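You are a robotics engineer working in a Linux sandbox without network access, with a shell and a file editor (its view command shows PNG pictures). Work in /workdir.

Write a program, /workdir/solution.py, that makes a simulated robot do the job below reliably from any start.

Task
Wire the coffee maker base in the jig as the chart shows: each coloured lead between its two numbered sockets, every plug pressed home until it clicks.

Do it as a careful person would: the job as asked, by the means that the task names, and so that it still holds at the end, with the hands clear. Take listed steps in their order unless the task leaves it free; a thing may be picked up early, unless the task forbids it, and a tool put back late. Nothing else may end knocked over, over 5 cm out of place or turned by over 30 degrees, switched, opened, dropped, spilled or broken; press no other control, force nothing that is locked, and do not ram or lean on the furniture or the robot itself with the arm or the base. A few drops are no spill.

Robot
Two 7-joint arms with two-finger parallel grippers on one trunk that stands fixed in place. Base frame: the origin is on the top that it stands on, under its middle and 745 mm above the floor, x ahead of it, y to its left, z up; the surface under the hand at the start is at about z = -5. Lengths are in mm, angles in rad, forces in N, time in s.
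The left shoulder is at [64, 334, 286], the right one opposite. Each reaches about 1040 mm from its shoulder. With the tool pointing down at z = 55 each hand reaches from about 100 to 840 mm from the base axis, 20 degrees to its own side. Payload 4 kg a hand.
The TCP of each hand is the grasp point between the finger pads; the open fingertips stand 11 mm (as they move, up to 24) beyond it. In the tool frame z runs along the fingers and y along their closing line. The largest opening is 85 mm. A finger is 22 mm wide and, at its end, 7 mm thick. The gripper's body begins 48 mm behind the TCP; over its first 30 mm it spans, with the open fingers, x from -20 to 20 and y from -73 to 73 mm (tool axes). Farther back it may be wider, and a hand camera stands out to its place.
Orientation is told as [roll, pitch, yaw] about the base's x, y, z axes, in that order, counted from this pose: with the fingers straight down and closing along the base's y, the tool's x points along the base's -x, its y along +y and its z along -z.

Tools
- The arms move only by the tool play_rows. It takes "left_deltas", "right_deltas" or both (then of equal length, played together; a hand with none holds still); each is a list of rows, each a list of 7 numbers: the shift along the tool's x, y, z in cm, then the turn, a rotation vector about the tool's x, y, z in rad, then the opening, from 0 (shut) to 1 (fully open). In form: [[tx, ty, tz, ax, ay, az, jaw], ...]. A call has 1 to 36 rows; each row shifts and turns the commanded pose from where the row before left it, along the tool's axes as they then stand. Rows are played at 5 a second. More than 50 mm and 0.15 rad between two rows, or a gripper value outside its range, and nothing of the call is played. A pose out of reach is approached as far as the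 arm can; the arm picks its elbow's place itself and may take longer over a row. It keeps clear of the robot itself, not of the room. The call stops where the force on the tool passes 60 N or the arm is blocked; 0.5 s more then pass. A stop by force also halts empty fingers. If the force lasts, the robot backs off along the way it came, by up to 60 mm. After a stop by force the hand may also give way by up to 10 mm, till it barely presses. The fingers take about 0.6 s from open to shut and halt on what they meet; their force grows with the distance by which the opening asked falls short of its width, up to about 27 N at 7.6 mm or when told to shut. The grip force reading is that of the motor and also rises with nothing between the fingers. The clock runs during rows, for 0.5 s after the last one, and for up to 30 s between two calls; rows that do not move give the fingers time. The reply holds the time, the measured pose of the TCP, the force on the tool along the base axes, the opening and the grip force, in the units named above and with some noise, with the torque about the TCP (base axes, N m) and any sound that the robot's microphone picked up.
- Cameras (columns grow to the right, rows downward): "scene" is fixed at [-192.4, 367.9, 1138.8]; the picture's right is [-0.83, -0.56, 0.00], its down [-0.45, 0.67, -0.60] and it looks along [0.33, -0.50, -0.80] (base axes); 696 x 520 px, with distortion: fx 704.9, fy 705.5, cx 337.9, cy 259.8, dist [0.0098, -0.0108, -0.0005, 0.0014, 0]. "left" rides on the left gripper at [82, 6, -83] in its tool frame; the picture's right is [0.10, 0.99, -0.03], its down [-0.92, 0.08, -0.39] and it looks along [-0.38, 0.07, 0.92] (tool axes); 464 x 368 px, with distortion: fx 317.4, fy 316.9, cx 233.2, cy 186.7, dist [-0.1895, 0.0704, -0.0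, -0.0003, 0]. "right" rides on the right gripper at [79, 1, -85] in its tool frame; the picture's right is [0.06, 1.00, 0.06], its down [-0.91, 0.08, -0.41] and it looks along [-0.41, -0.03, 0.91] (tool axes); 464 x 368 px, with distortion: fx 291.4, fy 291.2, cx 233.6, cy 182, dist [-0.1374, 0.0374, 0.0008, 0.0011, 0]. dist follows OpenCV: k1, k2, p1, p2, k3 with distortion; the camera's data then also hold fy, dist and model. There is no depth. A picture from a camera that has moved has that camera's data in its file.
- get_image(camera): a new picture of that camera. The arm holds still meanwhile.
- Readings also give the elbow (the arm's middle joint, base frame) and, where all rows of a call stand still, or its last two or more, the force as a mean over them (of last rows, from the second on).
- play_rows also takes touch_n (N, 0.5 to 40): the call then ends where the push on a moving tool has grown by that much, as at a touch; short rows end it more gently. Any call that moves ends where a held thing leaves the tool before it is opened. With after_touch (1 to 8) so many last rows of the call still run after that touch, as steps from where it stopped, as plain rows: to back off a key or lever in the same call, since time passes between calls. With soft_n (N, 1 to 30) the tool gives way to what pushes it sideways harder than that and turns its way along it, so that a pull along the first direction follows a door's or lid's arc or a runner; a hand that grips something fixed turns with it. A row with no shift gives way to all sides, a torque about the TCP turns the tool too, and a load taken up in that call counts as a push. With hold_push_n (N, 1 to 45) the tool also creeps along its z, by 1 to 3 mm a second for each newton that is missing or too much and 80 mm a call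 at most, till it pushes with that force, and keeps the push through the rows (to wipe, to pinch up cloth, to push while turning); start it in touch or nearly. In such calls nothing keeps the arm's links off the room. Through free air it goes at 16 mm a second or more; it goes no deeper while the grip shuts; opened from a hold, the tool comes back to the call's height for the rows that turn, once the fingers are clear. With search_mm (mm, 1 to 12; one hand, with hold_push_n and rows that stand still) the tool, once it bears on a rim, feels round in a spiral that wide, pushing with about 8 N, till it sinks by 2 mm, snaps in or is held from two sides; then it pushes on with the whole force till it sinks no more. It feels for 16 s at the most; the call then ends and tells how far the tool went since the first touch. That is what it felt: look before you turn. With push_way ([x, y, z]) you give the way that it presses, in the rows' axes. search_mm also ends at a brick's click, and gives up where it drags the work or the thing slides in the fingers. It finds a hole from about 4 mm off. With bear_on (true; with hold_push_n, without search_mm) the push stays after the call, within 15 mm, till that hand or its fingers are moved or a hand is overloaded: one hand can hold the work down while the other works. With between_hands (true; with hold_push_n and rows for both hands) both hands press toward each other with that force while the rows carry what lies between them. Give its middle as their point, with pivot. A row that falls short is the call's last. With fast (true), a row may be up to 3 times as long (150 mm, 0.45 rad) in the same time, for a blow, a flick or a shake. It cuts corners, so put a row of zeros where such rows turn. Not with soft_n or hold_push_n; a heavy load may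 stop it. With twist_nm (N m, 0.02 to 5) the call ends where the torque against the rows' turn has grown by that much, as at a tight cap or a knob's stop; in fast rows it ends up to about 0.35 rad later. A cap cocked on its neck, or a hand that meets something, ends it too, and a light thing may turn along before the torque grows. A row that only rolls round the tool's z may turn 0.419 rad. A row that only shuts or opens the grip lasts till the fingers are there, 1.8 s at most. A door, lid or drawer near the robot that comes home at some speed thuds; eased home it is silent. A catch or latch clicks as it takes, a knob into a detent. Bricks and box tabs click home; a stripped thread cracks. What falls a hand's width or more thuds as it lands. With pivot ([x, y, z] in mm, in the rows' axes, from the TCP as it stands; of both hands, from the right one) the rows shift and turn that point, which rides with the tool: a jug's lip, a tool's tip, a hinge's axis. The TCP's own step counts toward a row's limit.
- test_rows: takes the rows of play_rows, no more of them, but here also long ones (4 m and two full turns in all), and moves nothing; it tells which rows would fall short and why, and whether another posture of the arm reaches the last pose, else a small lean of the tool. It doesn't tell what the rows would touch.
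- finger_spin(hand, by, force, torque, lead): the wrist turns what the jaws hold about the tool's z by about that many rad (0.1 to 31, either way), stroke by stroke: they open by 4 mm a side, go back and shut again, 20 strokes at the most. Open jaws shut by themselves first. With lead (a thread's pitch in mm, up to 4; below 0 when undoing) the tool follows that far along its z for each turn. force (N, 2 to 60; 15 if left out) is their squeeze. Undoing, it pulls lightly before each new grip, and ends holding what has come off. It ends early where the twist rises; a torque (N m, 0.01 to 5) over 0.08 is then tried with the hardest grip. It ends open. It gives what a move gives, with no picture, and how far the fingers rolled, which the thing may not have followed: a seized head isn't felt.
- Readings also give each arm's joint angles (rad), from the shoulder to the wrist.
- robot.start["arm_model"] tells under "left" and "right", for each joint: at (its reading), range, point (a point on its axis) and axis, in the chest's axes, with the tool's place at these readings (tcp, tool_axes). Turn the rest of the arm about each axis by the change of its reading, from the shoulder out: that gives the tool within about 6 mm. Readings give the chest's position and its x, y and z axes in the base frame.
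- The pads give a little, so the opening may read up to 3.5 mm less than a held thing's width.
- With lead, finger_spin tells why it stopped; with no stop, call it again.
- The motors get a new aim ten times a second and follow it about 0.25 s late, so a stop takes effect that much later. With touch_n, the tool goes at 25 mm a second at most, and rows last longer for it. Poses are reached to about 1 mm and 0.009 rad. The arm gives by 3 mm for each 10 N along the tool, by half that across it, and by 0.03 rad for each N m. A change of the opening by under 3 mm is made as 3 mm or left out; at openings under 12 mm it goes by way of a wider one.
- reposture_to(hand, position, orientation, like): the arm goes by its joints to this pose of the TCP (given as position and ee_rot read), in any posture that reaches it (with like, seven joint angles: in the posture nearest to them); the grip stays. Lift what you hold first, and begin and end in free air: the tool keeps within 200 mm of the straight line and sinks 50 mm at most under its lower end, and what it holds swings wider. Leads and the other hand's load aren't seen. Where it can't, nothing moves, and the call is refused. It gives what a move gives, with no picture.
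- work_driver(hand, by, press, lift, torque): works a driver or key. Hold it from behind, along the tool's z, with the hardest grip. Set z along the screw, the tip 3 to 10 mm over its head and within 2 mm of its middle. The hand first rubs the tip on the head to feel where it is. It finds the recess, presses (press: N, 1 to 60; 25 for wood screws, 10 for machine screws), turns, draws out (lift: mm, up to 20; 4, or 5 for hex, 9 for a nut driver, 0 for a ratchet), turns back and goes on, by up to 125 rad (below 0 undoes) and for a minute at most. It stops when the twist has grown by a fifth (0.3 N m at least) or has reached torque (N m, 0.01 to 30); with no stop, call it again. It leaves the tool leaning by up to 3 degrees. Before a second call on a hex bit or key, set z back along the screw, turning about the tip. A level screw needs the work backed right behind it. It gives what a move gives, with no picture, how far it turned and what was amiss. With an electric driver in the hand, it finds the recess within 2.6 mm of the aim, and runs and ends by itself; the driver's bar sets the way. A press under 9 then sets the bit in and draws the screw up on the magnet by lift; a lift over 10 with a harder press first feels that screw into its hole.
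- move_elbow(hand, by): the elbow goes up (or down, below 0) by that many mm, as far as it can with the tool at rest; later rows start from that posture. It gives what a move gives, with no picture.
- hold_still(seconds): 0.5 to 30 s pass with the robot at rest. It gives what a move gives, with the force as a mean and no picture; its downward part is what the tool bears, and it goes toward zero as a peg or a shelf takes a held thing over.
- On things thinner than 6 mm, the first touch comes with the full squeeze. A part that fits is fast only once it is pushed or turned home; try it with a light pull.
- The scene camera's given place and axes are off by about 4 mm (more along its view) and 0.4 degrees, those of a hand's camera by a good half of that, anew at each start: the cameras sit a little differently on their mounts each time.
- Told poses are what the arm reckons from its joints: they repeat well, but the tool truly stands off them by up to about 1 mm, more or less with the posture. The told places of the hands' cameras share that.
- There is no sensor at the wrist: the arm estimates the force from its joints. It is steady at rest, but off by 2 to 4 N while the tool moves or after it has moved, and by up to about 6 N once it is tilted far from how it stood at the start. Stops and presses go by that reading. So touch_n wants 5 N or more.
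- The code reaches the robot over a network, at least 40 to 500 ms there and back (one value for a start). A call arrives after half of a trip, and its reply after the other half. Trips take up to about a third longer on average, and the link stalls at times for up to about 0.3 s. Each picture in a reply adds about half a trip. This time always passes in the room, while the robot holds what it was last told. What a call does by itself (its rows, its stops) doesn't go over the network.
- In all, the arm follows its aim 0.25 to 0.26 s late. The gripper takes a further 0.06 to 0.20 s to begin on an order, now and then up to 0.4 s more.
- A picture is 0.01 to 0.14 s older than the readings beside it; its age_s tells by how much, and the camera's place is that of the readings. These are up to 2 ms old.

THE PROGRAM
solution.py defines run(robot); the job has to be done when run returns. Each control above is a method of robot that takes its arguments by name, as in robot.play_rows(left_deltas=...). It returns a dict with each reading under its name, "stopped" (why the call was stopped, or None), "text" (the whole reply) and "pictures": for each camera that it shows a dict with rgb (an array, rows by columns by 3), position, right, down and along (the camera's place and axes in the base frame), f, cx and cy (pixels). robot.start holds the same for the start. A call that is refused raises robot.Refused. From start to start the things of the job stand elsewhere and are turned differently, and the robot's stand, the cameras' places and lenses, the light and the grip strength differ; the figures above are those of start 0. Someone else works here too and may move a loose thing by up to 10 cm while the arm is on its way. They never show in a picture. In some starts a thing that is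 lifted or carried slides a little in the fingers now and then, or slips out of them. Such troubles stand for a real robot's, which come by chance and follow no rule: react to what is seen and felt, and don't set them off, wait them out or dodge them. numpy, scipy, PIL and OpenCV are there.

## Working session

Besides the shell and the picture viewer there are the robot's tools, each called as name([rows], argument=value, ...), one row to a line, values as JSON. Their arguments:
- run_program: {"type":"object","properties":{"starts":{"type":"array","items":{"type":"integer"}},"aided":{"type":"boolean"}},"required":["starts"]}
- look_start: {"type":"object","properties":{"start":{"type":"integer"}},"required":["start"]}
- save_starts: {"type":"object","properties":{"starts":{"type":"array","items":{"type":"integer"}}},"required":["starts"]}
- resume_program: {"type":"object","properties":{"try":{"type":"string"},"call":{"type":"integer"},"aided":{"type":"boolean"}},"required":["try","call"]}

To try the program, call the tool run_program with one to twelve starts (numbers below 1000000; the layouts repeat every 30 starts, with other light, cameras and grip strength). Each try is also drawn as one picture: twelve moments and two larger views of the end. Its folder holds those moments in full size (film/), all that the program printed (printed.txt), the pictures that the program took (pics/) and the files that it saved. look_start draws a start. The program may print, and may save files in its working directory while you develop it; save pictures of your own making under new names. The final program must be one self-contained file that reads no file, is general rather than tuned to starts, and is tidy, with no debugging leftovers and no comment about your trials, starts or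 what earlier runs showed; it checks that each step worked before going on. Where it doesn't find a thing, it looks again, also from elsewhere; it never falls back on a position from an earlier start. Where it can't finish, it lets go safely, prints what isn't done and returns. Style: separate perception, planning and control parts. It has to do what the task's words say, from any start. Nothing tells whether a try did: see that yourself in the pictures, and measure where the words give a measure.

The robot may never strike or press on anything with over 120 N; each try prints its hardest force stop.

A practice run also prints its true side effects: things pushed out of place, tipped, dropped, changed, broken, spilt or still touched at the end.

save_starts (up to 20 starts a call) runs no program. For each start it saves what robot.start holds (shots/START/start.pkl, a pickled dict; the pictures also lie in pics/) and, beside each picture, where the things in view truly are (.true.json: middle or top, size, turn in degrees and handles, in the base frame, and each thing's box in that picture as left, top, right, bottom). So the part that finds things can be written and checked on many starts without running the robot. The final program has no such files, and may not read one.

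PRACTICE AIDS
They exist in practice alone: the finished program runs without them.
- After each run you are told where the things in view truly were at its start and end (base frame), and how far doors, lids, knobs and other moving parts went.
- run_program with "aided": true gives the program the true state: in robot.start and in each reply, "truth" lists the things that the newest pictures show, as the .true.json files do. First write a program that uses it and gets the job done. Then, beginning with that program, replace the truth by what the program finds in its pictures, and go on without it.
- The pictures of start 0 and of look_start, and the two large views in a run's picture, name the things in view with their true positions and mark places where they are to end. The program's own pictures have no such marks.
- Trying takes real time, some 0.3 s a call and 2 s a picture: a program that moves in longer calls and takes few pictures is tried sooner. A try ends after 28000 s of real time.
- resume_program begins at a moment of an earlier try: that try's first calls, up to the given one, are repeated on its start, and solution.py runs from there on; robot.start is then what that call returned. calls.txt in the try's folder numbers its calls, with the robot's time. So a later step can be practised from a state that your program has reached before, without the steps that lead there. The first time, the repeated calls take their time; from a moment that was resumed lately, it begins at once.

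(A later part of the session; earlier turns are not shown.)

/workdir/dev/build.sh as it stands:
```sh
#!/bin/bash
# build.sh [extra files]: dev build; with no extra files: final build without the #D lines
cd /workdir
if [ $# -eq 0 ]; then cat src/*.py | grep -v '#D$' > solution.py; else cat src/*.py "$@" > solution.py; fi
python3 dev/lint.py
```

```bash
cd /workdir && dev/build.sh && wc solution.py && cat src/76_fitter.py
```

```text
  2554  15730 127968 solution.py
class Fitter:
    """Carries out the moves: takes plugs up, and presses them into their holes or lays them down."""

    def __init__(self, cell):
        self.cell = cell
        self.doubted = None  # the place of the plug that last seemed to have been moved
        self.stubborn = []  # the moves whose plugs only went home under the fingertips

    def carries(self, move, grasp, spin, held):
        """The ways to lift a plug and carry it to over its goal on which it hangs free and its cord stays slack.

        While its mate isn't in a socket they keep low, since a raised cord levers the mate out of its rack.
        """
        cell, plug, home = self.cell, move.plug, move.goal @ held.inverse()
        space, mate = cell.space(move.arm, plug), cell.mate(plug)

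        def lowest(pose):
            if move.dangle:
                return pose.outward(20 * UP) - (move.dangle + 15) * UP
            return (pose @ held).outward(-PIN_LENGTH * plug.scale * UP)

        over_jig = SOCKET_TOP * cell.jig.scale + np.array([15, 30, 46])
        for height in over_jig[-1:] if mate.socket else over_jig if move.socket else (42, *over_jig):
            over = home.shifted(UP * max(0.0, space.bench + height - lowest(home)[2]))
            extra = space.headroom(over.p, over.R, plug.width)
            lifted = space.above(grasp.shifted((PIN_LENGTH + 8) * UP), plug.width, extra)
            for way, _ in routes(space, lifted, spin, over, plug.width, extra, move.turn):
                ends = np.array([lowest(pose) for pose in paced(lifted, way, 8, 0.3)])
                stretch = max(norm(pose.outward(20 * UP) - mate.middle) for pose in way) + move.dangle
                if space.distance(ends).min() > (14 if move.dangle else 8) and stretch < CORD_LENGTH:
                    yield lifted, way

    def way_for(self, move):
        """The way to over the plug, if the robot can do the whole move after it; else None."""
        arm, grasp, home = move.arm, move.grasp, move.goal @ move.hold
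        entry = grasp.shifted(ENTRY * entry_way(grasp.R))
        carries = self.carries(move, grasp, arm.reach.spin(grasp.p, grasp.R), move.hold.inverse())
        for lifted, carry in itertools.islice(carries, 2):
            then = [entry], [grasp], [lifted], carry, [home if move.onward else home.shifted(-10 * UP)]
            way = self.cell.way_to(arm, self.cell.space(arm).above(entry, arm.opening), then)
            if way is not None:
                return way
        return None

    def perform(self, move, way):
        moves = [move, move.onward] if move.onward else [move]
        try:
            if not self.approach(move, way):
                return
            held = self.grip(move, entry_way(move.grasp.R))
            if move.spot is not None:
                self.spread(move, held)
            trail = self.carry(move, held)
            if move.onward:
                held = self.hand_over(move, held, trail)
                self.carry(move.onward, held)
            if move.dangle:
                self.lay(move, held)
            else:
                self.insert(moves[-1], held)
        except Setback:
            for move in moves:
                if move.arm.holding:
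                    self.lower(move)
            raise
        finally:
            for move in moves:
                if move.arm not in self.cell.parked:
                    self.let_go(move.arm)

    def approach(self, move, way):
        """Brings the open fingers to just over the plug, and after it if it creeps. Returns False if it has gone."""
        arm, plug, jig = move.arm, move.plug, self.cell.jig
        standing = plug.stands_in(jig.holes())
        arm.opening = move.opening
        arm.follow(way)
        for distance in (ENTRY,) if standing else (2 * ENTRY, ENTRY):
            arm.follow([move.grasp.shifted(distance * entry_way(move.grasp.R))], step=20)
            drift = plug_drift(arm.look(), jig, plug)
            note('entry', drift, truly(plug))  #D
            if norm(drift) > (3.5 if standing else 12):
                if self.doubted is None or norm(self.doubted - plug.middle) > 3:
                    note('SETBACK moved')  #D
                    self.doubted = plug.middle
                    return False
            elif norm(drift) > 1.5 and not standing:
                plug.move_to(plug.pose.shifted(drift))
        return True

    def grip(self, move, back):
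        """Brings the fingers onto the plug from the side back, and shuts them. Returns its pose in the tool's frame."""
        arm, plug, grasp = move.arm, move.plug, move.grasp
        if arm.close_in(grasp.p, back, (14, 5, 0)):
            note('met', arm.pose.p - grasp.p)  #D
            if norm(arm.pose.p - grasp.p) > 3:
                raise Setback(f"the fingers met something beside a {plug.colour} plug")
            arm.play([arm.aim.shifted(0.7 * back)])
        held = arm.pose.inverse() @ plug.pose
        arm.grip(0.0)
        note('grip', arm.width, plug.width, arm.force, arm.reading('grasp_force'), truly(plug))  #D
        width = 2 * SLEEVE_RADIUS * plug.scale if move.onward else plug.width
        if not (arm.width < 8 if move.dangle else -2 < arm.width - width < 1.6):
            arm.grip(move.opening)
            raise Setback(f"the fingers missed a {plug.colour} plug")
        plug.socket = 0
        if not (move.dangle or move.onward):
            squeezed = held.R[:, np.abs(held.R[1]).argmax()]
            R = swing(squeezed, np.array([0, np.sign(squeezed[1]), 0])) @ held.R
            held = plug_at(plug.colour, held.outward(BODY_MIDDLE * plug.scale) * (1, 0, 1), R, plug.scale).pose
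        return held

    def spread(self, move, held):
        """Lets the fallen mate of the held plug hang from it, and lays it out in the open, if the arm can."""
        arm, plug, mate = move.arm, move.plug, self.cell.mate(move.plug)
        space = self.cell.space(arm, plug)
        arm.follow([space.above(arm.aim, plug.width)], step=10)
        if arm.width < plug.width - 3:
            raise Setback(f"a {plug.colour} plug slipped out of the fingers")
        mate.laid += (move.spot,)
        legs = spreading_way(space, move, arm.aim, arm.spin, mate.middle)
        note('spread', legs is not None, self.cell.jig.pose.inward(move.spot))  #D
        if legs is not None and arm.can_follow(*legs):
            for leg in legs:
                arm.follow(leg, step=10, turn=0.1, touch_n=1.3 * TOUCH)
                self.cell.link.call("hold_still", seconds=3)
            bearing = heading(move.spot - move.goal.p)
            plug.move_to(arm.pose @ held)
            mate.pose = Pose(move.spot, rot_z(bearing + np.pi / 2))
            mate.winding = plug.winding - wrap(plug.heading - bearing)

    def carry(self, move, held):
        """Lifts and carries a plug, ready to stop if its cord may be caught somewhere. Returns the way it came."""
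        arm, start, home, width = move.arm, move.arm.aim, move.goal @ held.inverse(), move.arm.width
        standing = move.plug.stands_in(self.cell.jig.holes(), 2.0)
        pace = {"step": 16, "turn": 0.1} if standing else {"step": 5, "turn": 0.06, "touch_n": 1.3 * TOUCH}
        for lifted, way in self.carries(move, arm.aim, arm.spin, held):
            if arm.can_follow([lifted], way, [home]):
                arm.follow([lifted], **pace)
                arm.follow(way, **pace)
                for pose in way:
                    move.plug.move_to(pose @ held)
                if arm.width < width - 3:
                    raise Setback(f"a {move.plug.colour} plug slipped out of the fingers")
                return [start.shifted(ENTRY * UP), lifted, *way]
        raise Setback(f"there is no way to carry a {move.plug.colour} plug")

    def take_over(self, move):
        """Takes the plug that the other hand holds out. Returns its pose in the tool's frame."""
        cell, arm, plug = self.cell, move.arm, move.plug
        space, standoff = cell.space(arm, plug), move.grasp @ Pose(-STANDOFF * UP)
        starts = [standoff.shifted(back * (0.6 * UP - standoff.R[:, 2])) for back in (0, 80, 160)]
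        ways = (cell.way_to(arm, start, [[standoff], [move.grasp]]) for start in starts)
        way = next(filter(None, ways), None)
        if way is None or space.clearance(standoff.p, standoff.R) < 2:
            raise Setback(f"the {arm.side} hand can't get to the other one")
        arm.opening = move.opening
        cell.parked.discard(arm)
        arm.follow([*way, standoff])
        misses = 0
        for distance in (2 * ENTRY, ENTRY):
            arm.follow([move.grasp @ Pose(-distance * UP)], step=15)
            seen = follow_plug(arm.look(), cell.jig, plug, (2.5, 2.0, 0.4), (0.01, 0.15, 0.2))
            note('offered', seen and (seen.misfit, seen.views, plug.pose.inward(seen.plug.pose.p), truly(seen.plug)), truly(plug))  #D
            if seen is not None and seen.misfit < 0.65:
                plug.move_to(seen.plug.pose)
            else:
                misses += 1
        if misses == 2:
            raise Setback(f"a {plug.colour} plug isn't held out as it should be")
        arm.follow([move.grasp @ Pose(-ENTRY * UP)])
        return self.grip(move, -move.grasp.R[:, 2])

    def hand_over(self, move, held, trail):
        """Gives the plug to the other hand, or else brings it back. Returns its pose in the other hand's frame."""
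        giver, taker = move.arm, move.onward.arm
        giver.follow([move.goal @ held.inverse()], step=12)
        move.plug.move_to(giver.pose @ held)
        try:
            taken = self.take_over(move.onward)
        except Setback:
            if taker not in self.cell.parked:
                self.step_back(taker)
            giver.follow(trail[::-1], step=8, turn=0.08)
            for pose in trail[::-1]:
                move.plug.move_to(pose @ held)
            raise
        self.step_back(giver)
        return taken

    def step_back(self, arm):
        arm.release()
        arm.follow([arm.aim @ Pose(-STANDOFF * UP)], step=20)
        self.cell.park(arm)

    def lay(self, move, held):
        """Sets a dangling plug on the bench, and draws its cord out from it."""
        arm, plug, home = move.arm, move.plug, move.goal @ held.inverse()
        toward_plug = unit((move.goal.p - home.outward(20 * UP)) * (1, 1, 0))
        arm.follow([home.shifted(0.7 * move.dangle * toward_plug + (move.dangle + 25) * UP)], step=12)
        arm.feel(home.p - arm.aim.p, TOUCH, 4.0)
        plug.move_to(arm.pose @ held)
        plug.laid += (plug.middle,)
        note('laid', truly(plug))  #D

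    def take_aim(self, move, held):
        """Looks at the hole and at the plug in the fingers. Returns the hole's place, and guesses for the pin's."""
        cell, arm, plug, hole = self.cell, move.arm, move.plug, move.goal.p
        view, guesses = cell.look(arm), PinGuesses(arm.pose.R[:, 1])
        offset = held_offset(view, cell.jig, Plug(plug.colour, arm.pose @ held, plug.scale))
        if offset is not None:
            guesses.see(*offset)
        pixel = find_socket(view, hole, cell.jig.scale, 2.5)
        if pixel is not None:
            hole = view.on_plane(pixel, hole)
        note('aim', offset and offset[0], pixel is not None and hole - move.goal.p, truly(Plug(plug.colour, arm.pose @ held, plug.scale)))  #D
        return hole, guesses

    def find_hole(self, move, held):
        """Tries the pin on the hole until it sinks in. Returns whether it did."""
        arm, plug = move.arm, move.plug
        hole, guesses = self.take_aim(move, held)
        tip = held.outward(-PIN_LENGTH * plug.scale * UP)
        force = PROBE if move.socket else TOUCH
        for attempt in range(16):
            guess = guesses.likeliest()
            arm.close_in(hole - guess - arm.pose.R @ tip, UP, (8, 4, 1))
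            arm.press(force)
            reached = arm.pose.outward(tip) - hole
            note('probe', guess, reached, arm.force, truly(Plug(plug.colour, arm.pose @ held, plug.scale)))  #D
            if arm.width < plug.width - 3:
                raise Setback(f"a {plug.colour} plug slipped out of the fingers")
            sunk = reached[2] + guess[2] < -3.5
            if sunk and norm((reached + guess)[:2]) < SOCKET_RADIUS:
                arm.play([arm.aim.shifted((arm.pose.p - arm.aim.p) * (1, 1, 0))])
                return True
            guesses.feel(reached)
            arm.play([arm.aim.shifted(rise * UP) for rise in (3, 6, 9, 12)])
            if sunk:
                break
            if move.socket:
                force = PUSH if attempt and reached[2] < -2 else PROBE
        return False

    def press_home(self, move, clicks):
        """Presses a plug until more than so many clicks have been heard. Returns False if its pin proves to be free."""
        link, arm = self.cell.link, move.arm
        if arm.press(PUSH) > 0.5 or link.clicks == clicks:
            arm.press(HARDEST if link.clicks == clicks else PUSH)
        if link.clicks == clicks:
            start = arm.aim
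            if not arm.feel(6 * start.R[:, 1], 0.7 * TOUCH, 1.0):
                return False
            arm.play([start])
            self.press_on_top(arm, move.plug)
            self.stubborn.append(move)
        return True

    def press_on_top(self, arm, plug):
        """Lets go of a plug that stands in its socket, and presses it with the shut fingertips."""
        arm.release()
        R = arm.aim.R
        edge = R @ (np.clip(-100 * R[2, 0], -10, 10), 0, fingertip_reach(0))
        over = Pose(plug.at(2 * BODY_MIDDLE) + (PIN_LENGTH + 6) * UP - edge, R)
        arm.follow([arm.aim.shifted((over.p[2] - arm.aim.p[2]) * UP), over], step=8)
        arm.grip(0.0)
        arm.feel(-(PIN_LENGTH + 12) * UP, TOUCH)
        arm.press(HARDEST)
        arm.follow([over], step=8)

    def press_again(self, move):
        """Presses a stubborn plug once more, since a cord may have lain under it when it clicked."""
        cell, arm = self.cell, move.arm
        cell.engage(arm)
        if move.plug.socket and cell.travel(arm, cell.space(arm).above(move.grasp, arm.opening)):
            try:
                self.press_on_top(arm, move.plug)
            finally:
                self.let_go(arm)
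            note('again', truly(move.plug))  #D

    def insert(self, move, held):
        link, arm, plug = self.cell.link, move.arm, move.plug
        clicks, found = link.clicks, self.find_hole(move, held)
        plug.move_to(move.goal)
        if not found or (move.socket and not self.press_home(move, clicks)):
            self.bring_aside(arm, plug, held)
            raise Setback(f"a {plug.colour} plug doesn't go into its hole")
        if move.socket and link.clicks == clicks:
            arm.release()
            raise Setback(f"a {plug.colour} plug didn't click")
        plug.socket = move.socket
        plug.racked += not move.socket
        note('in', truly(plug))  #D

    def bring_aside(self, arm, plug, held):
        """Brings a held plug to over an open place, where it can be set down and taken up afresh."""
        cell = self.cell
        spots, costs = open_spots(cell, plug)
        costs += (norm(spots - cell.mate(plug).middle) / 170) ** 4 + norm(spots - arm.aim.p) / 100
        cell.lose(plug)
        for spot in spots[np.argsort(costs)[:8]]:
            if cell.travel(arm, cell.space(arm).above(arm.aim.shifted(spot - (arm.aim @ held).p), plug.width)):
                return

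    def lower(self, move):
        """After a setback: sets down what the fingers still hold, and notes where the plug has got to."""
        arm = move.arm
        if move.dangle or arm.width > 2:
            arm.feel(UP * min(0.0, self.cell.jig.bench + 24 - arm.aim.p[2]), TOUCH, 4.0)
        move.plug.move_to(arm.pose @ move.hold.inverse())
        self.cell.lose(move.plug)

    def let_go(self, arm):
        arm.release()
        arm.follow([self.cell.space(arm).above(arm.aim, arm.opening)], step=20)
```

```bash
cd /workdir && cat src/70_arm.py && cat src/00_head.py
```

```text
# =============================================================================
# Control
# =============================================================================

MAX_OPENING = 85.0
TOUCH, PROBE, PUSH, HARDEST = 10.0, 28.0, 40.0, 50.0  # forces: to notice a thing, to try a socket, to push a plug home


class Setback(Exception):
    """A step didn't work out."""


class Link:
    """The robot's controls, with the newest readings and a count of the clicks heard."""

    def __init__(self, robot):
        self.robot = robot
        self.readings = dict(robot.start)
        self.sounds = []  #D
        self.clicks = 0

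    def call(self, control, **arguments):
        try:
            reply = getattr(self.robot, control)(**arguments)
        except self.robot.Refused as refusal:
            raise Setback(f"{control} was refused: {refusal}") from refusal
        self.readings.update(reply)
        self.sounds += [line for line in reply["text"].splitlines() if line.startswith("heard")]  #D
        self.clicks += any(line.startswith("heard") and ("snap" in line or "click" in line)
                           for line in reply["text"].splitlines())
        return reply


def rows_through(start, poses, opening):
    """The rows that take a hand's aim from start through the poses."""
    rows = []
    for pose in poses:
        step = start.inverse() @ pose
        rows.append([*(step.p / 10).tolist(), *rot_vector(step.R).tolist(), float(opening) / MAX_OPENING])
        start = pose
    return rows


def paced(start, poses, step, turn):
    """Poses along the same way, at most step and turn apart, and slower at both ends."""
    knots = [start, *poses]
    marks = np.cumsum([0] + [max(norm(b.p - a.p) / step, a.angle_to(b) / turn, 1e-6) for a, b in zip(knots, poses)])
    speeds = np.ones(int(np.ceil(marks[-1])) + 1)
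    speeds[[0, -1]] = 0.65, 0.35
    result = []
    for mark in np.cumsum(speeds) / speeds.sum() * marks[-1]:
        i = min(np.searchsorted(marks, mark) - 1, len(poses) - 1)
        part = (mark - marks[i]) / (marks[i + 1] - marks[i])
        whole = knots[i].inverse() @ knots[i + 1]
        result.append(knots[i] @ Pose(part * whole.p, rot(part * rot_vector(whole.R))))
    return result


class Arm:
    """One arm, with its gripper and camera."""

    def __init__(self, link, side):
        self.link, self.side = link, side
        chest = Pose(link.readings["chest position"], np.transpose(link.readings["chest axes"]))
        self.reach = Reach(link.readings["arm_model"][side], chest)
        self.mount = Mount()
        self.aim = self.pose
        self.opening = min(self.width, MAX_OPENING)
        self.free_moves = 0
        self.view = View(link.robot.start["pictures"][side], self.mount, self.pose, self.width)

    def reading(self, name):
        return np.array(self.link.readings[f"{self.side}_{name}"], float)

    @property
    def pose(self):
        turn = Rotation.from_euler("xyz", self.reading("ee_rot")).as_matrix()
        return Pose(self.reading("position"), turn @ TOOL_DOWN)

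    @property
    def width(self):
        return float(self.reading("width"))

    @property
    def force(self):
        return self.reading("ft_force")

    @property
    def spin(self):
        return float(self.reach.spin_sign * self.reading("joint angles")[6])

    @property
    def holding(self):
        return self.opening == 0

    @property
    def windup(self):
        """How far the upper arm or the forearm is rolled out of the plain posture."""
        return np.abs(self.reading("joint angles")[[2, 4]]).max()

    def solids(self):
        """Its hand and forearm, as they stand."""
        wrist = self.reach.wrist(self.aim.p, self.aim.R[:, 2])
        balls = zip(self.aim.outward(HAND_BALLS[:, :3]), HAND_BALLS[:, 3])
        return (finger_boxes(self.aim, self.width) + [Rod(centre, centre, radius) for centre, radius in balls]
                + [Rod(wrist, self.reach.elbow(wrist), COLUMN_RADIUS + 10)])

    def look(self):
        reply = self.link.call("get_image", camera=self.side)
        self.view = View(reply["pictures"][self.side], self.mount, self.pose, self.width)
        return self.view

    def can_follow(self, *legs):
        """Whether the robot finds all of these ways, one after the other, within the arm's reach."""
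        stride = 1 + sum(map(len, legs)) // (36 - len(legs))
        rows = rows_through(self.aim, [pose for leg in legs for pose in leg[::-stride][::-1]], self.opening)
        try:
            return "every row is in reach" in self.link.call("test_rows", **{f"{self.side}_deltas": rows})["text"]
        except Setback:
            return False

    def play(self, poses, **options):
        """Takes the aim through the poses, one to a row. Returns why the robot stopped early, or None."""
        for first in range(0, len(poses), 36):
            part = poses[first:first + 36]
            rows = rows_through(self.aim, part, self.opening)
            reply = self.link.call("play_rows", **{f"{self.side}_deltas": rows}, **options)
            row = re.search(r"stopped in row (\d+).*on the row's line", reply["text"])
            if row:
                way = [self.aim, *part][:int(row[1]) + 1]
                along = next((unit(way[-1].p - pose.p) for pose in way[::-1] if norm(way[-1].p - pose.p) > 0.01), UP)
                self.aim = way[-1].shifted(along * ((self.pose.p - way[-1].p) @ along))
            else:
                self.aim = self.pose if reply["stopped"] or "now the measured" in reply["text"] else part[-1]
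            if reply["stopped"]:
                return reply["stopped"]
        return None

    def follow(self, poses, step=45.0, turn=0.14, **options):
        """Moves through free air, and checks that the hand arrived."""
        stopped = self.play(paced(self.aim, poses, step, turn) + [poses[-1]], **options)
        if stopped or norm(self.pose.p - self.aim.p) > 9 or self.pose.angle_to(self.aim) > 0.06:
            self.aim, self.free_moves = self.pose, 0
            raise Setback(f"the {self.side} hand didn't arrive ({stopped or 'out of reach'})")
        self.free_moves += 1
        miss = self.aim.inverse() @ self.pose
        self.aim = self.aim.nudged(np.r_[miss.p, rot_vector(miss.R)] * max(1 / self.free_moves, 0.1))

    def unwind(self, goal):
        """Goes to a pose by the joints, into the plain posture with the elbow up."""
        turn = self.reach.turn_sign * heading(goal.p - self.reach.shoulder)
        self.link.call("reposture_to", hand=self.side, position=goal.p.tolist(), like=[turn, 0.4, 0, 1.4, 0, 1.3, 0],
                       orientation=Rotation.from_matrix(goal.R @ TOOL_DOWN).as_euler("xyz").tolist())
        self.aim, self.free_moves = self.pose, 0

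    def feel(self, by, force, step=1.5):
        """Shifts the hand until the push on it has grown by force. Returns whether it met something."""
        count = int(norm(by) / step) + 1
        return bool(self.play([self.aim.shifted(by * (i + 1) / count) for i in range(count)], touch_n=force))

    def press(self, force):
        """Presses straight down with a force, and eases off again. Returns how far the hand sank."""
        top, per_newton, felt = self.pose.p[2], -self.reach.give(self.pose.p), min(force, PUSH)
        if force > felt:
            self.play([self.aim.shifted(part * (force - felt) * per_newton) for part in (0.5, 1.0)])
        if not self.feel(1.2 * felt * per_newton - (PIN_LENGTH + 2) * UP, felt, 2.8 * norm(per_newton)):
            self.play([self.pose])
        note('press', force, top - self.pose.p[2], self.force, len(self.link.sounds))  #D
        return top - self.pose.p[2]

    def close_in(self, goal, way, distances):
        """Comes toward a goal from the side way, taking a better aim at each of the distances from it.

        Returns whether it met something.
        """
        trim, unloaded = np.zeros(3), self.force
        for distance in distances:
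            if (self.feel(goal + distance * way + trim - self.aim.p, TOUCH, 3.0 if distance > 5 else 1.5)
                    or (self.force - unloaded) @ way > TOUCH):
                return True
            miss = goal - self.pose.p
            miss -= way * (miss @ way)
            trim += np.clip(0.7 * miss, -1.5, 1.5)
            note('  close', distance, miss)  #D
        return False

    def grip(self, opening):
        self.opening = opening
        self.play([self.aim] * 2)

    def release(self):
        if self.holding:
            self.grip(max(self.width + RELEASE, PINCH))


"""Wires the coffee maker base in its jig as the chart shows.

Lengths are in mm, angles in rad and forces in N; places are in the base frame
unless a name says otherwise.
"""

import functools
import itertools
import re
from dataclasses import dataclass

import cv2
import numpy as np
from scipy import ndimage
from scipy.optimize import least_squares, linear_sum_assignment
from scipy.spatial.transform import Rotation
```

```bash
cd /workdir && cat src/80_job.py src/72_cell.py
```

```text
ROUNDS, MOVES_PER_ROUND = 3, 7  # how often the leads are gone through, and how many moves one lead gets each time


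class Job:
    """Wires one lead after the other, and starts a step afresh if it fails."""

    def __init__(self, robot):
        self.cell = Cell(robot)
        self.scout, self.fitter = Scout(self.cell), Fitter(self.cell)
        self.failed = []  # the grasps of the moves that went wrong
        self.begun = set()  # the colours of the leads that have been handled
        self.trouble = "a plug came out again"

    def wired(self, colour):
        return sum(plug.socket > 0 for plug in self.cell.lead(colour)) == 2

    def order(self):
        """The leads as the chart lists them; but one with a fallen plug comes after those beside it, to have room."""
        listed = list(self.cell.chart.wiring)

        def rank(colour):
            beside = [other.colour for plug in self.cell.lead(colour) for other in self.cell.plugs
                      if plug.tilt > 0.7 and norm(other.middle - plug.middle) < RACK_OFFSET]
            return max(map(listed.index, [colour, *beside])), len(beside)

        return sorted(listed, key=rank)

    def doubted(self, move):
        """The move, made costlier if its hands take hold as they did in a failed one."""
        move.cost += sum(3 * np.exp(-norm(grasp.p - other.p) / 15 - grasp.angle_to(other))
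                         for grasp in move.grasps for other in self.failed) / len(move.grasps)
        return move

    def body_moves(self, plug, *cords):
        """The moves with a plug held by its body. If its mate lies worse than it does, they lay that out too."""
        mate, holes = self.cell.mate(plug), self.cell.jig.holes()
        spread = not mate.stands_in(holes) and (plug.stands_in(holes) or mate.tilt > plug.tilt)
        return (spreading_moves if spread else hole_moves)(self.cell, plug, *cords)

    def moves_for(self, plug, arm):
        """Takes a close look at a plug with this arm, and returns all that could be done with it."""
        cell = self.cell
        views = self.scout.measure(plug, arm)
        cords = cord_points(views, cell.jig, cell.plugs)
        if plug.stands_in(cell.jig.holes()):
            return self.body_moves(plug, cords)
        cord = trace_cord(views, cell.jig, plug, CORD_LENGTH / 2)
        if plug.colour not in self.begun:
            plug.winding = first_winding(cell.jig, plug, cell.mate(plug), cord)
        return self.body_moves(plug, cords) + handover_moves(cell, plug, cords) + cord_moves(cell, plug, cord, cords)

    def next_moves(self, colour):
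        """The moves that could come next with a lead. A standing plug is only looked at if it promises better ones."""
        cell, holes, prospects, moves = self.cell, self.cell.jig.holes(), [], []
        for plug in cell.lead(colour):
            if not plug.stands_in(holes):
                prospects.append((0.0, plug, self.scout.handiest(plug.middle)[0]))
            elif not (plug.socket and cell.mate(plug).stands_in(holes)):
                best = min(self.body_moves(plug), key=lambda move: move.cost, default=None)
                prospects.append((best.cost, plug, best.arm) if best else
                                 (LAYING, plug, self.scout.handiest(plug.middle)[0]))
        for promise, plug, arm in sorted(prospects, key=lambda prospect: prospect[0]):
            if all(move.cost > promise + 1 for move in moves):
                moves += map(self.doubted, self.moves_for(plug, arm))
        return sorted(moves, key=lambda move: move.cost)

    def advance(self, colour):
        """Makes the next move with a lead."""
        self.scout.search([colour])
        for move in self.next_moves(colour)[:60]:
            self.cell.engage(move.arm)
            way = self.fitter.way_for(move)
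            note('MOVE' if way else 'no way', colour, show(move, self.cell.jig))  #D
            if way is not None:
                self.begun.add(colour)
                try:
                    return self.fitter.perform(move, way)
                except Setback:
                    self.failed += move.grasps
                    raise
        raise Setback(f"no hand can take a {colour} plug")

    def attempt(self, step, *arguments):
        """Runs one step, and returns whether it worked."""
        try:
            step(*arguments)
        except Setback as setback:
            note('SETBACK', setback)  #D
            self.trouble = str(setback)
            return False
        return True

    def prepare(self):
        cell, scout = self.cell, self.scout
        if cell.survey is None:
            scout.find_jig()
        if cell.chart is None:
            scout.read_chart()
        for arm in cell.arms:
            scout.calibrate(arm)
        self.attempt(scout.search, list(cell.chart.wiring))

    def wire(self, colour):
        """Works on one lead. After two setbacks in a row the arms start afresh; after four the lead has to wait."""
        setbacks = 0
        for _ in range(MOVES_PER_ROUND):
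            if not self.wired(colour) and setbacks < 4:
                setbacks = 0 if self.attempt(self.advance, colour) else setbacks + 1
                if setbacks == 2:
                    self.withdraw(afresh=True)

    def withdraw(self, afresh=False):
        for arm in sorted(self.cell.arms, key=lambda arm: arm in self.cell.parked):
            if not self.attempt(self.cell.park, arm, afresh):
                self.attempt(self.cell.park, arm, True)

    def run(self):
        undone = ["all"]
        if any(self.attempt(self.prepare) for _ in range(ROUNDS)):
            for _ in range(ROUNDS):
                for colour in self.order():
                    self.wire(colour)
                while self.fitter.stubborn:
                    self.attempt(self.fitter.press_again, self.fitter.stubborn.pop())
                if not self.attempt(self.scout.inspect):
                    self.withdraw(afresh=True)
                    self.attempt(self.scout.inspect)
                undone = [colour for colour in self.cell.chart.wiring if not self.wired(colour)]
                if not undone:
                    break
                self.withdraw(afresh=True)
        self.withdraw()
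        print(f"Leads not wired: {', '.join(undone)} ({self.trouble})." if undone else "All leads are wired.")


def run(robot):
    Job(robot).run()
BENCH_GUESS = -5.0
CLEAR_HEIGHT = 340.0  # of the TCP: over everything that stands on the bench


class Cell:
    """Both arms and what is known of the bench. A hand that holds nothing makes way for the other one."""

    def __init__(self, robot):
        self.link = Link(robot)
        self.arms = [Arm(self.link, side) for side in ("left", "right")]
        self.posts = [MAST[0]] + [Rod(arm.reach.shoulder * (1, 1, 0), arm.reach.shoulder + 20 * UP, COLUMN_RADIUS)
                                  for arm in self.arms]
        self.parked = set()
        self.survey = self.chart = None
        self.plugs, self.lost = [], []

    @property
    def jig(self):
        return self.survey.jig

    def other(self, arm):
        return self.arms[arm is self.arms[0]]

    def lead(self, colour):
        return [plug for plug in self.plugs if plug.colour == colour]

    def mate(self, plug):
        return next(other for other in self.lead(plug.colour) if other is not plug)

    def lose(self, plug):
        """Takes a plug off the record, to be looked for again."""
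        if plug in self.plugs:
            self.plugs.remove(plug)
            self.lost.append(plug)
            plug.socket = 0

    def space(self, arm, without=None):
        room = self.posts + MAST[1:]
        if self.survey is None:
            return Space(arm.reach, CLEAR_HEIGHT - TRAVEL_HEIGHT - 30, [], room)
        jig, idle = self.jig, self.other(arm)
        rest = idle.aim if idle.holding else self.rest_pose(idle)
        elbow = idle.reach.elbow(idle.reach.wrist(rest.p, rest.R[:, 2]))
        room += [Rod(idle.reach.shoulder, elbow, COLUMN_RADIUS + 10), *(idle.solids() if idle.holding else [])]
        room += [Box(jig.pose, (-230, side * 335, -50), (900, side * 900, 125)) for side in (-1, 1)]
        room.append(Box(jig.pose, (230, -900, -50), (900, -240, 125)))
        room.append(Box(jig.pose, (260, 240, -50), (900, 900, 300)))
        room.append(self.chart.box() if self.chart else Box(jig.pose, (110, -500, -50), (900, 500, 290)))
        work = [box for _, box in jig.parts]
        for plug in self.plugs:
            if plug is not without:
                work += [plug.body(), plug.sleeve()]
        return Space(arm.reach, jig.bench, work, room)

    @staticmethod
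    def rest_pose(arm):
        shoulder = arm.reach.shoulder
        p = (shoulder + 380 * level(-0.1 if arm.side == "left" else -1.1)) * (1, 1, 0) + (CLEAR_HEIGHT + 40) * UP
        return Pose(p, arm.reach.neutral(p, -UP) @ rot_z(np.clip(arm.spin, -1.5, 1.5)))

    def way_to(self, arm, goal, then=()):
        """A way from the hand's place to the goal that the robot can follow and go on from; or None."""
        space = self.space(arm)
        start = space.above(arm.aim, arm.opening)
        for poses, _ in routes(space, start, arm.spin, goal, arm.opening):
            if arm.can_follow([start], poses, *then):
                return [start, *poses]
        return None

    def travel(self, arm, goal):
        way = self.way_to(arm, goal)
        if way is not None:
            arm.follow(way)
        return way is not None

    def rise(self, arm):
        """Takes a hand straight up to the clear height, drawing it in where the arm is too short."""
        goal = arm.aim.shifted(UP * max(0.0, CLEAR_HEIGHT - arm.aim.p[2]))
        poses = [arm.aim.shifted((goal.p - arm.aim.p) * part) for part in (0.33, 0.67, 1.0)]
        for pose in poses:
            while norm(arm.reach.wrist(pose.p, pose.R[:, 2]) - arm.reach.shoulder) > arm.reach.far - 15:
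                pose.p += 5 * unit((arm.reach.shoulder - pose.p) * (1, 1, 0))
        arm.follow(poses)

    def park(self, arm, afresh=False):
        if afresh or (arm not in self.parked and (arm.windup > 1.4 or not self.travel(arm, self.rest_pose(arm)))):
            self.rise(arm)
            p = self.rest_pose(arm).p
            arm.unwind(Pose(p, arm.reach.neutral(p, -UP)))
            note('unwound', arm.side, arm.reading('joint angles'))  #D
        self.parked.add(arm)

    def engage(self, arm):
        self.park(self.other(arm))
        if arm.windup > (1.4 if arm in self.parked else 1.9):
            self.park(arm, afresh=True)
        self.parked.discard(arm)

    def look(self, arm):
        view = arm.look()
        self.survey.add(view, [plug.socket for plug in self.plugs])
        return view

    def vantage(self, arm, target, ranges, earlier=(), turned=False):
        return viewpoints(self.space(arm), self.jig, arm.aim, arm.spin, arm.view, target, ranges, earlier,
                          arm.opening, turned)

    def look_at(self, arm, target, ranges, earlier=(), turned=False):
        """A new picture of a place, from another side than the earlier ones."""
        self.engage(arm)
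        for pose in itertools.islice(self.vantage(arm, target, ranges, earlier, turned), 12):
            if self.travel(arm, pose):
                return self.look(arm)
        raise Setback(f"the {arm.side} hand finds no place to look from")
```

```bash
cd /workdir && dev/build.sh && grep -n "note(\|#D\|truly\|truth\|open(" solution.py; awk 'length>120' solution.py | wc -l; cp solution.py /tmp/solution_final1.py; rm -rf /tmp/src_034; cp -r src /tmp/src_034
```

```text
315:    """How a hand camera truly sits, as a twist away from its told place, and how it shows colours."""
0
```

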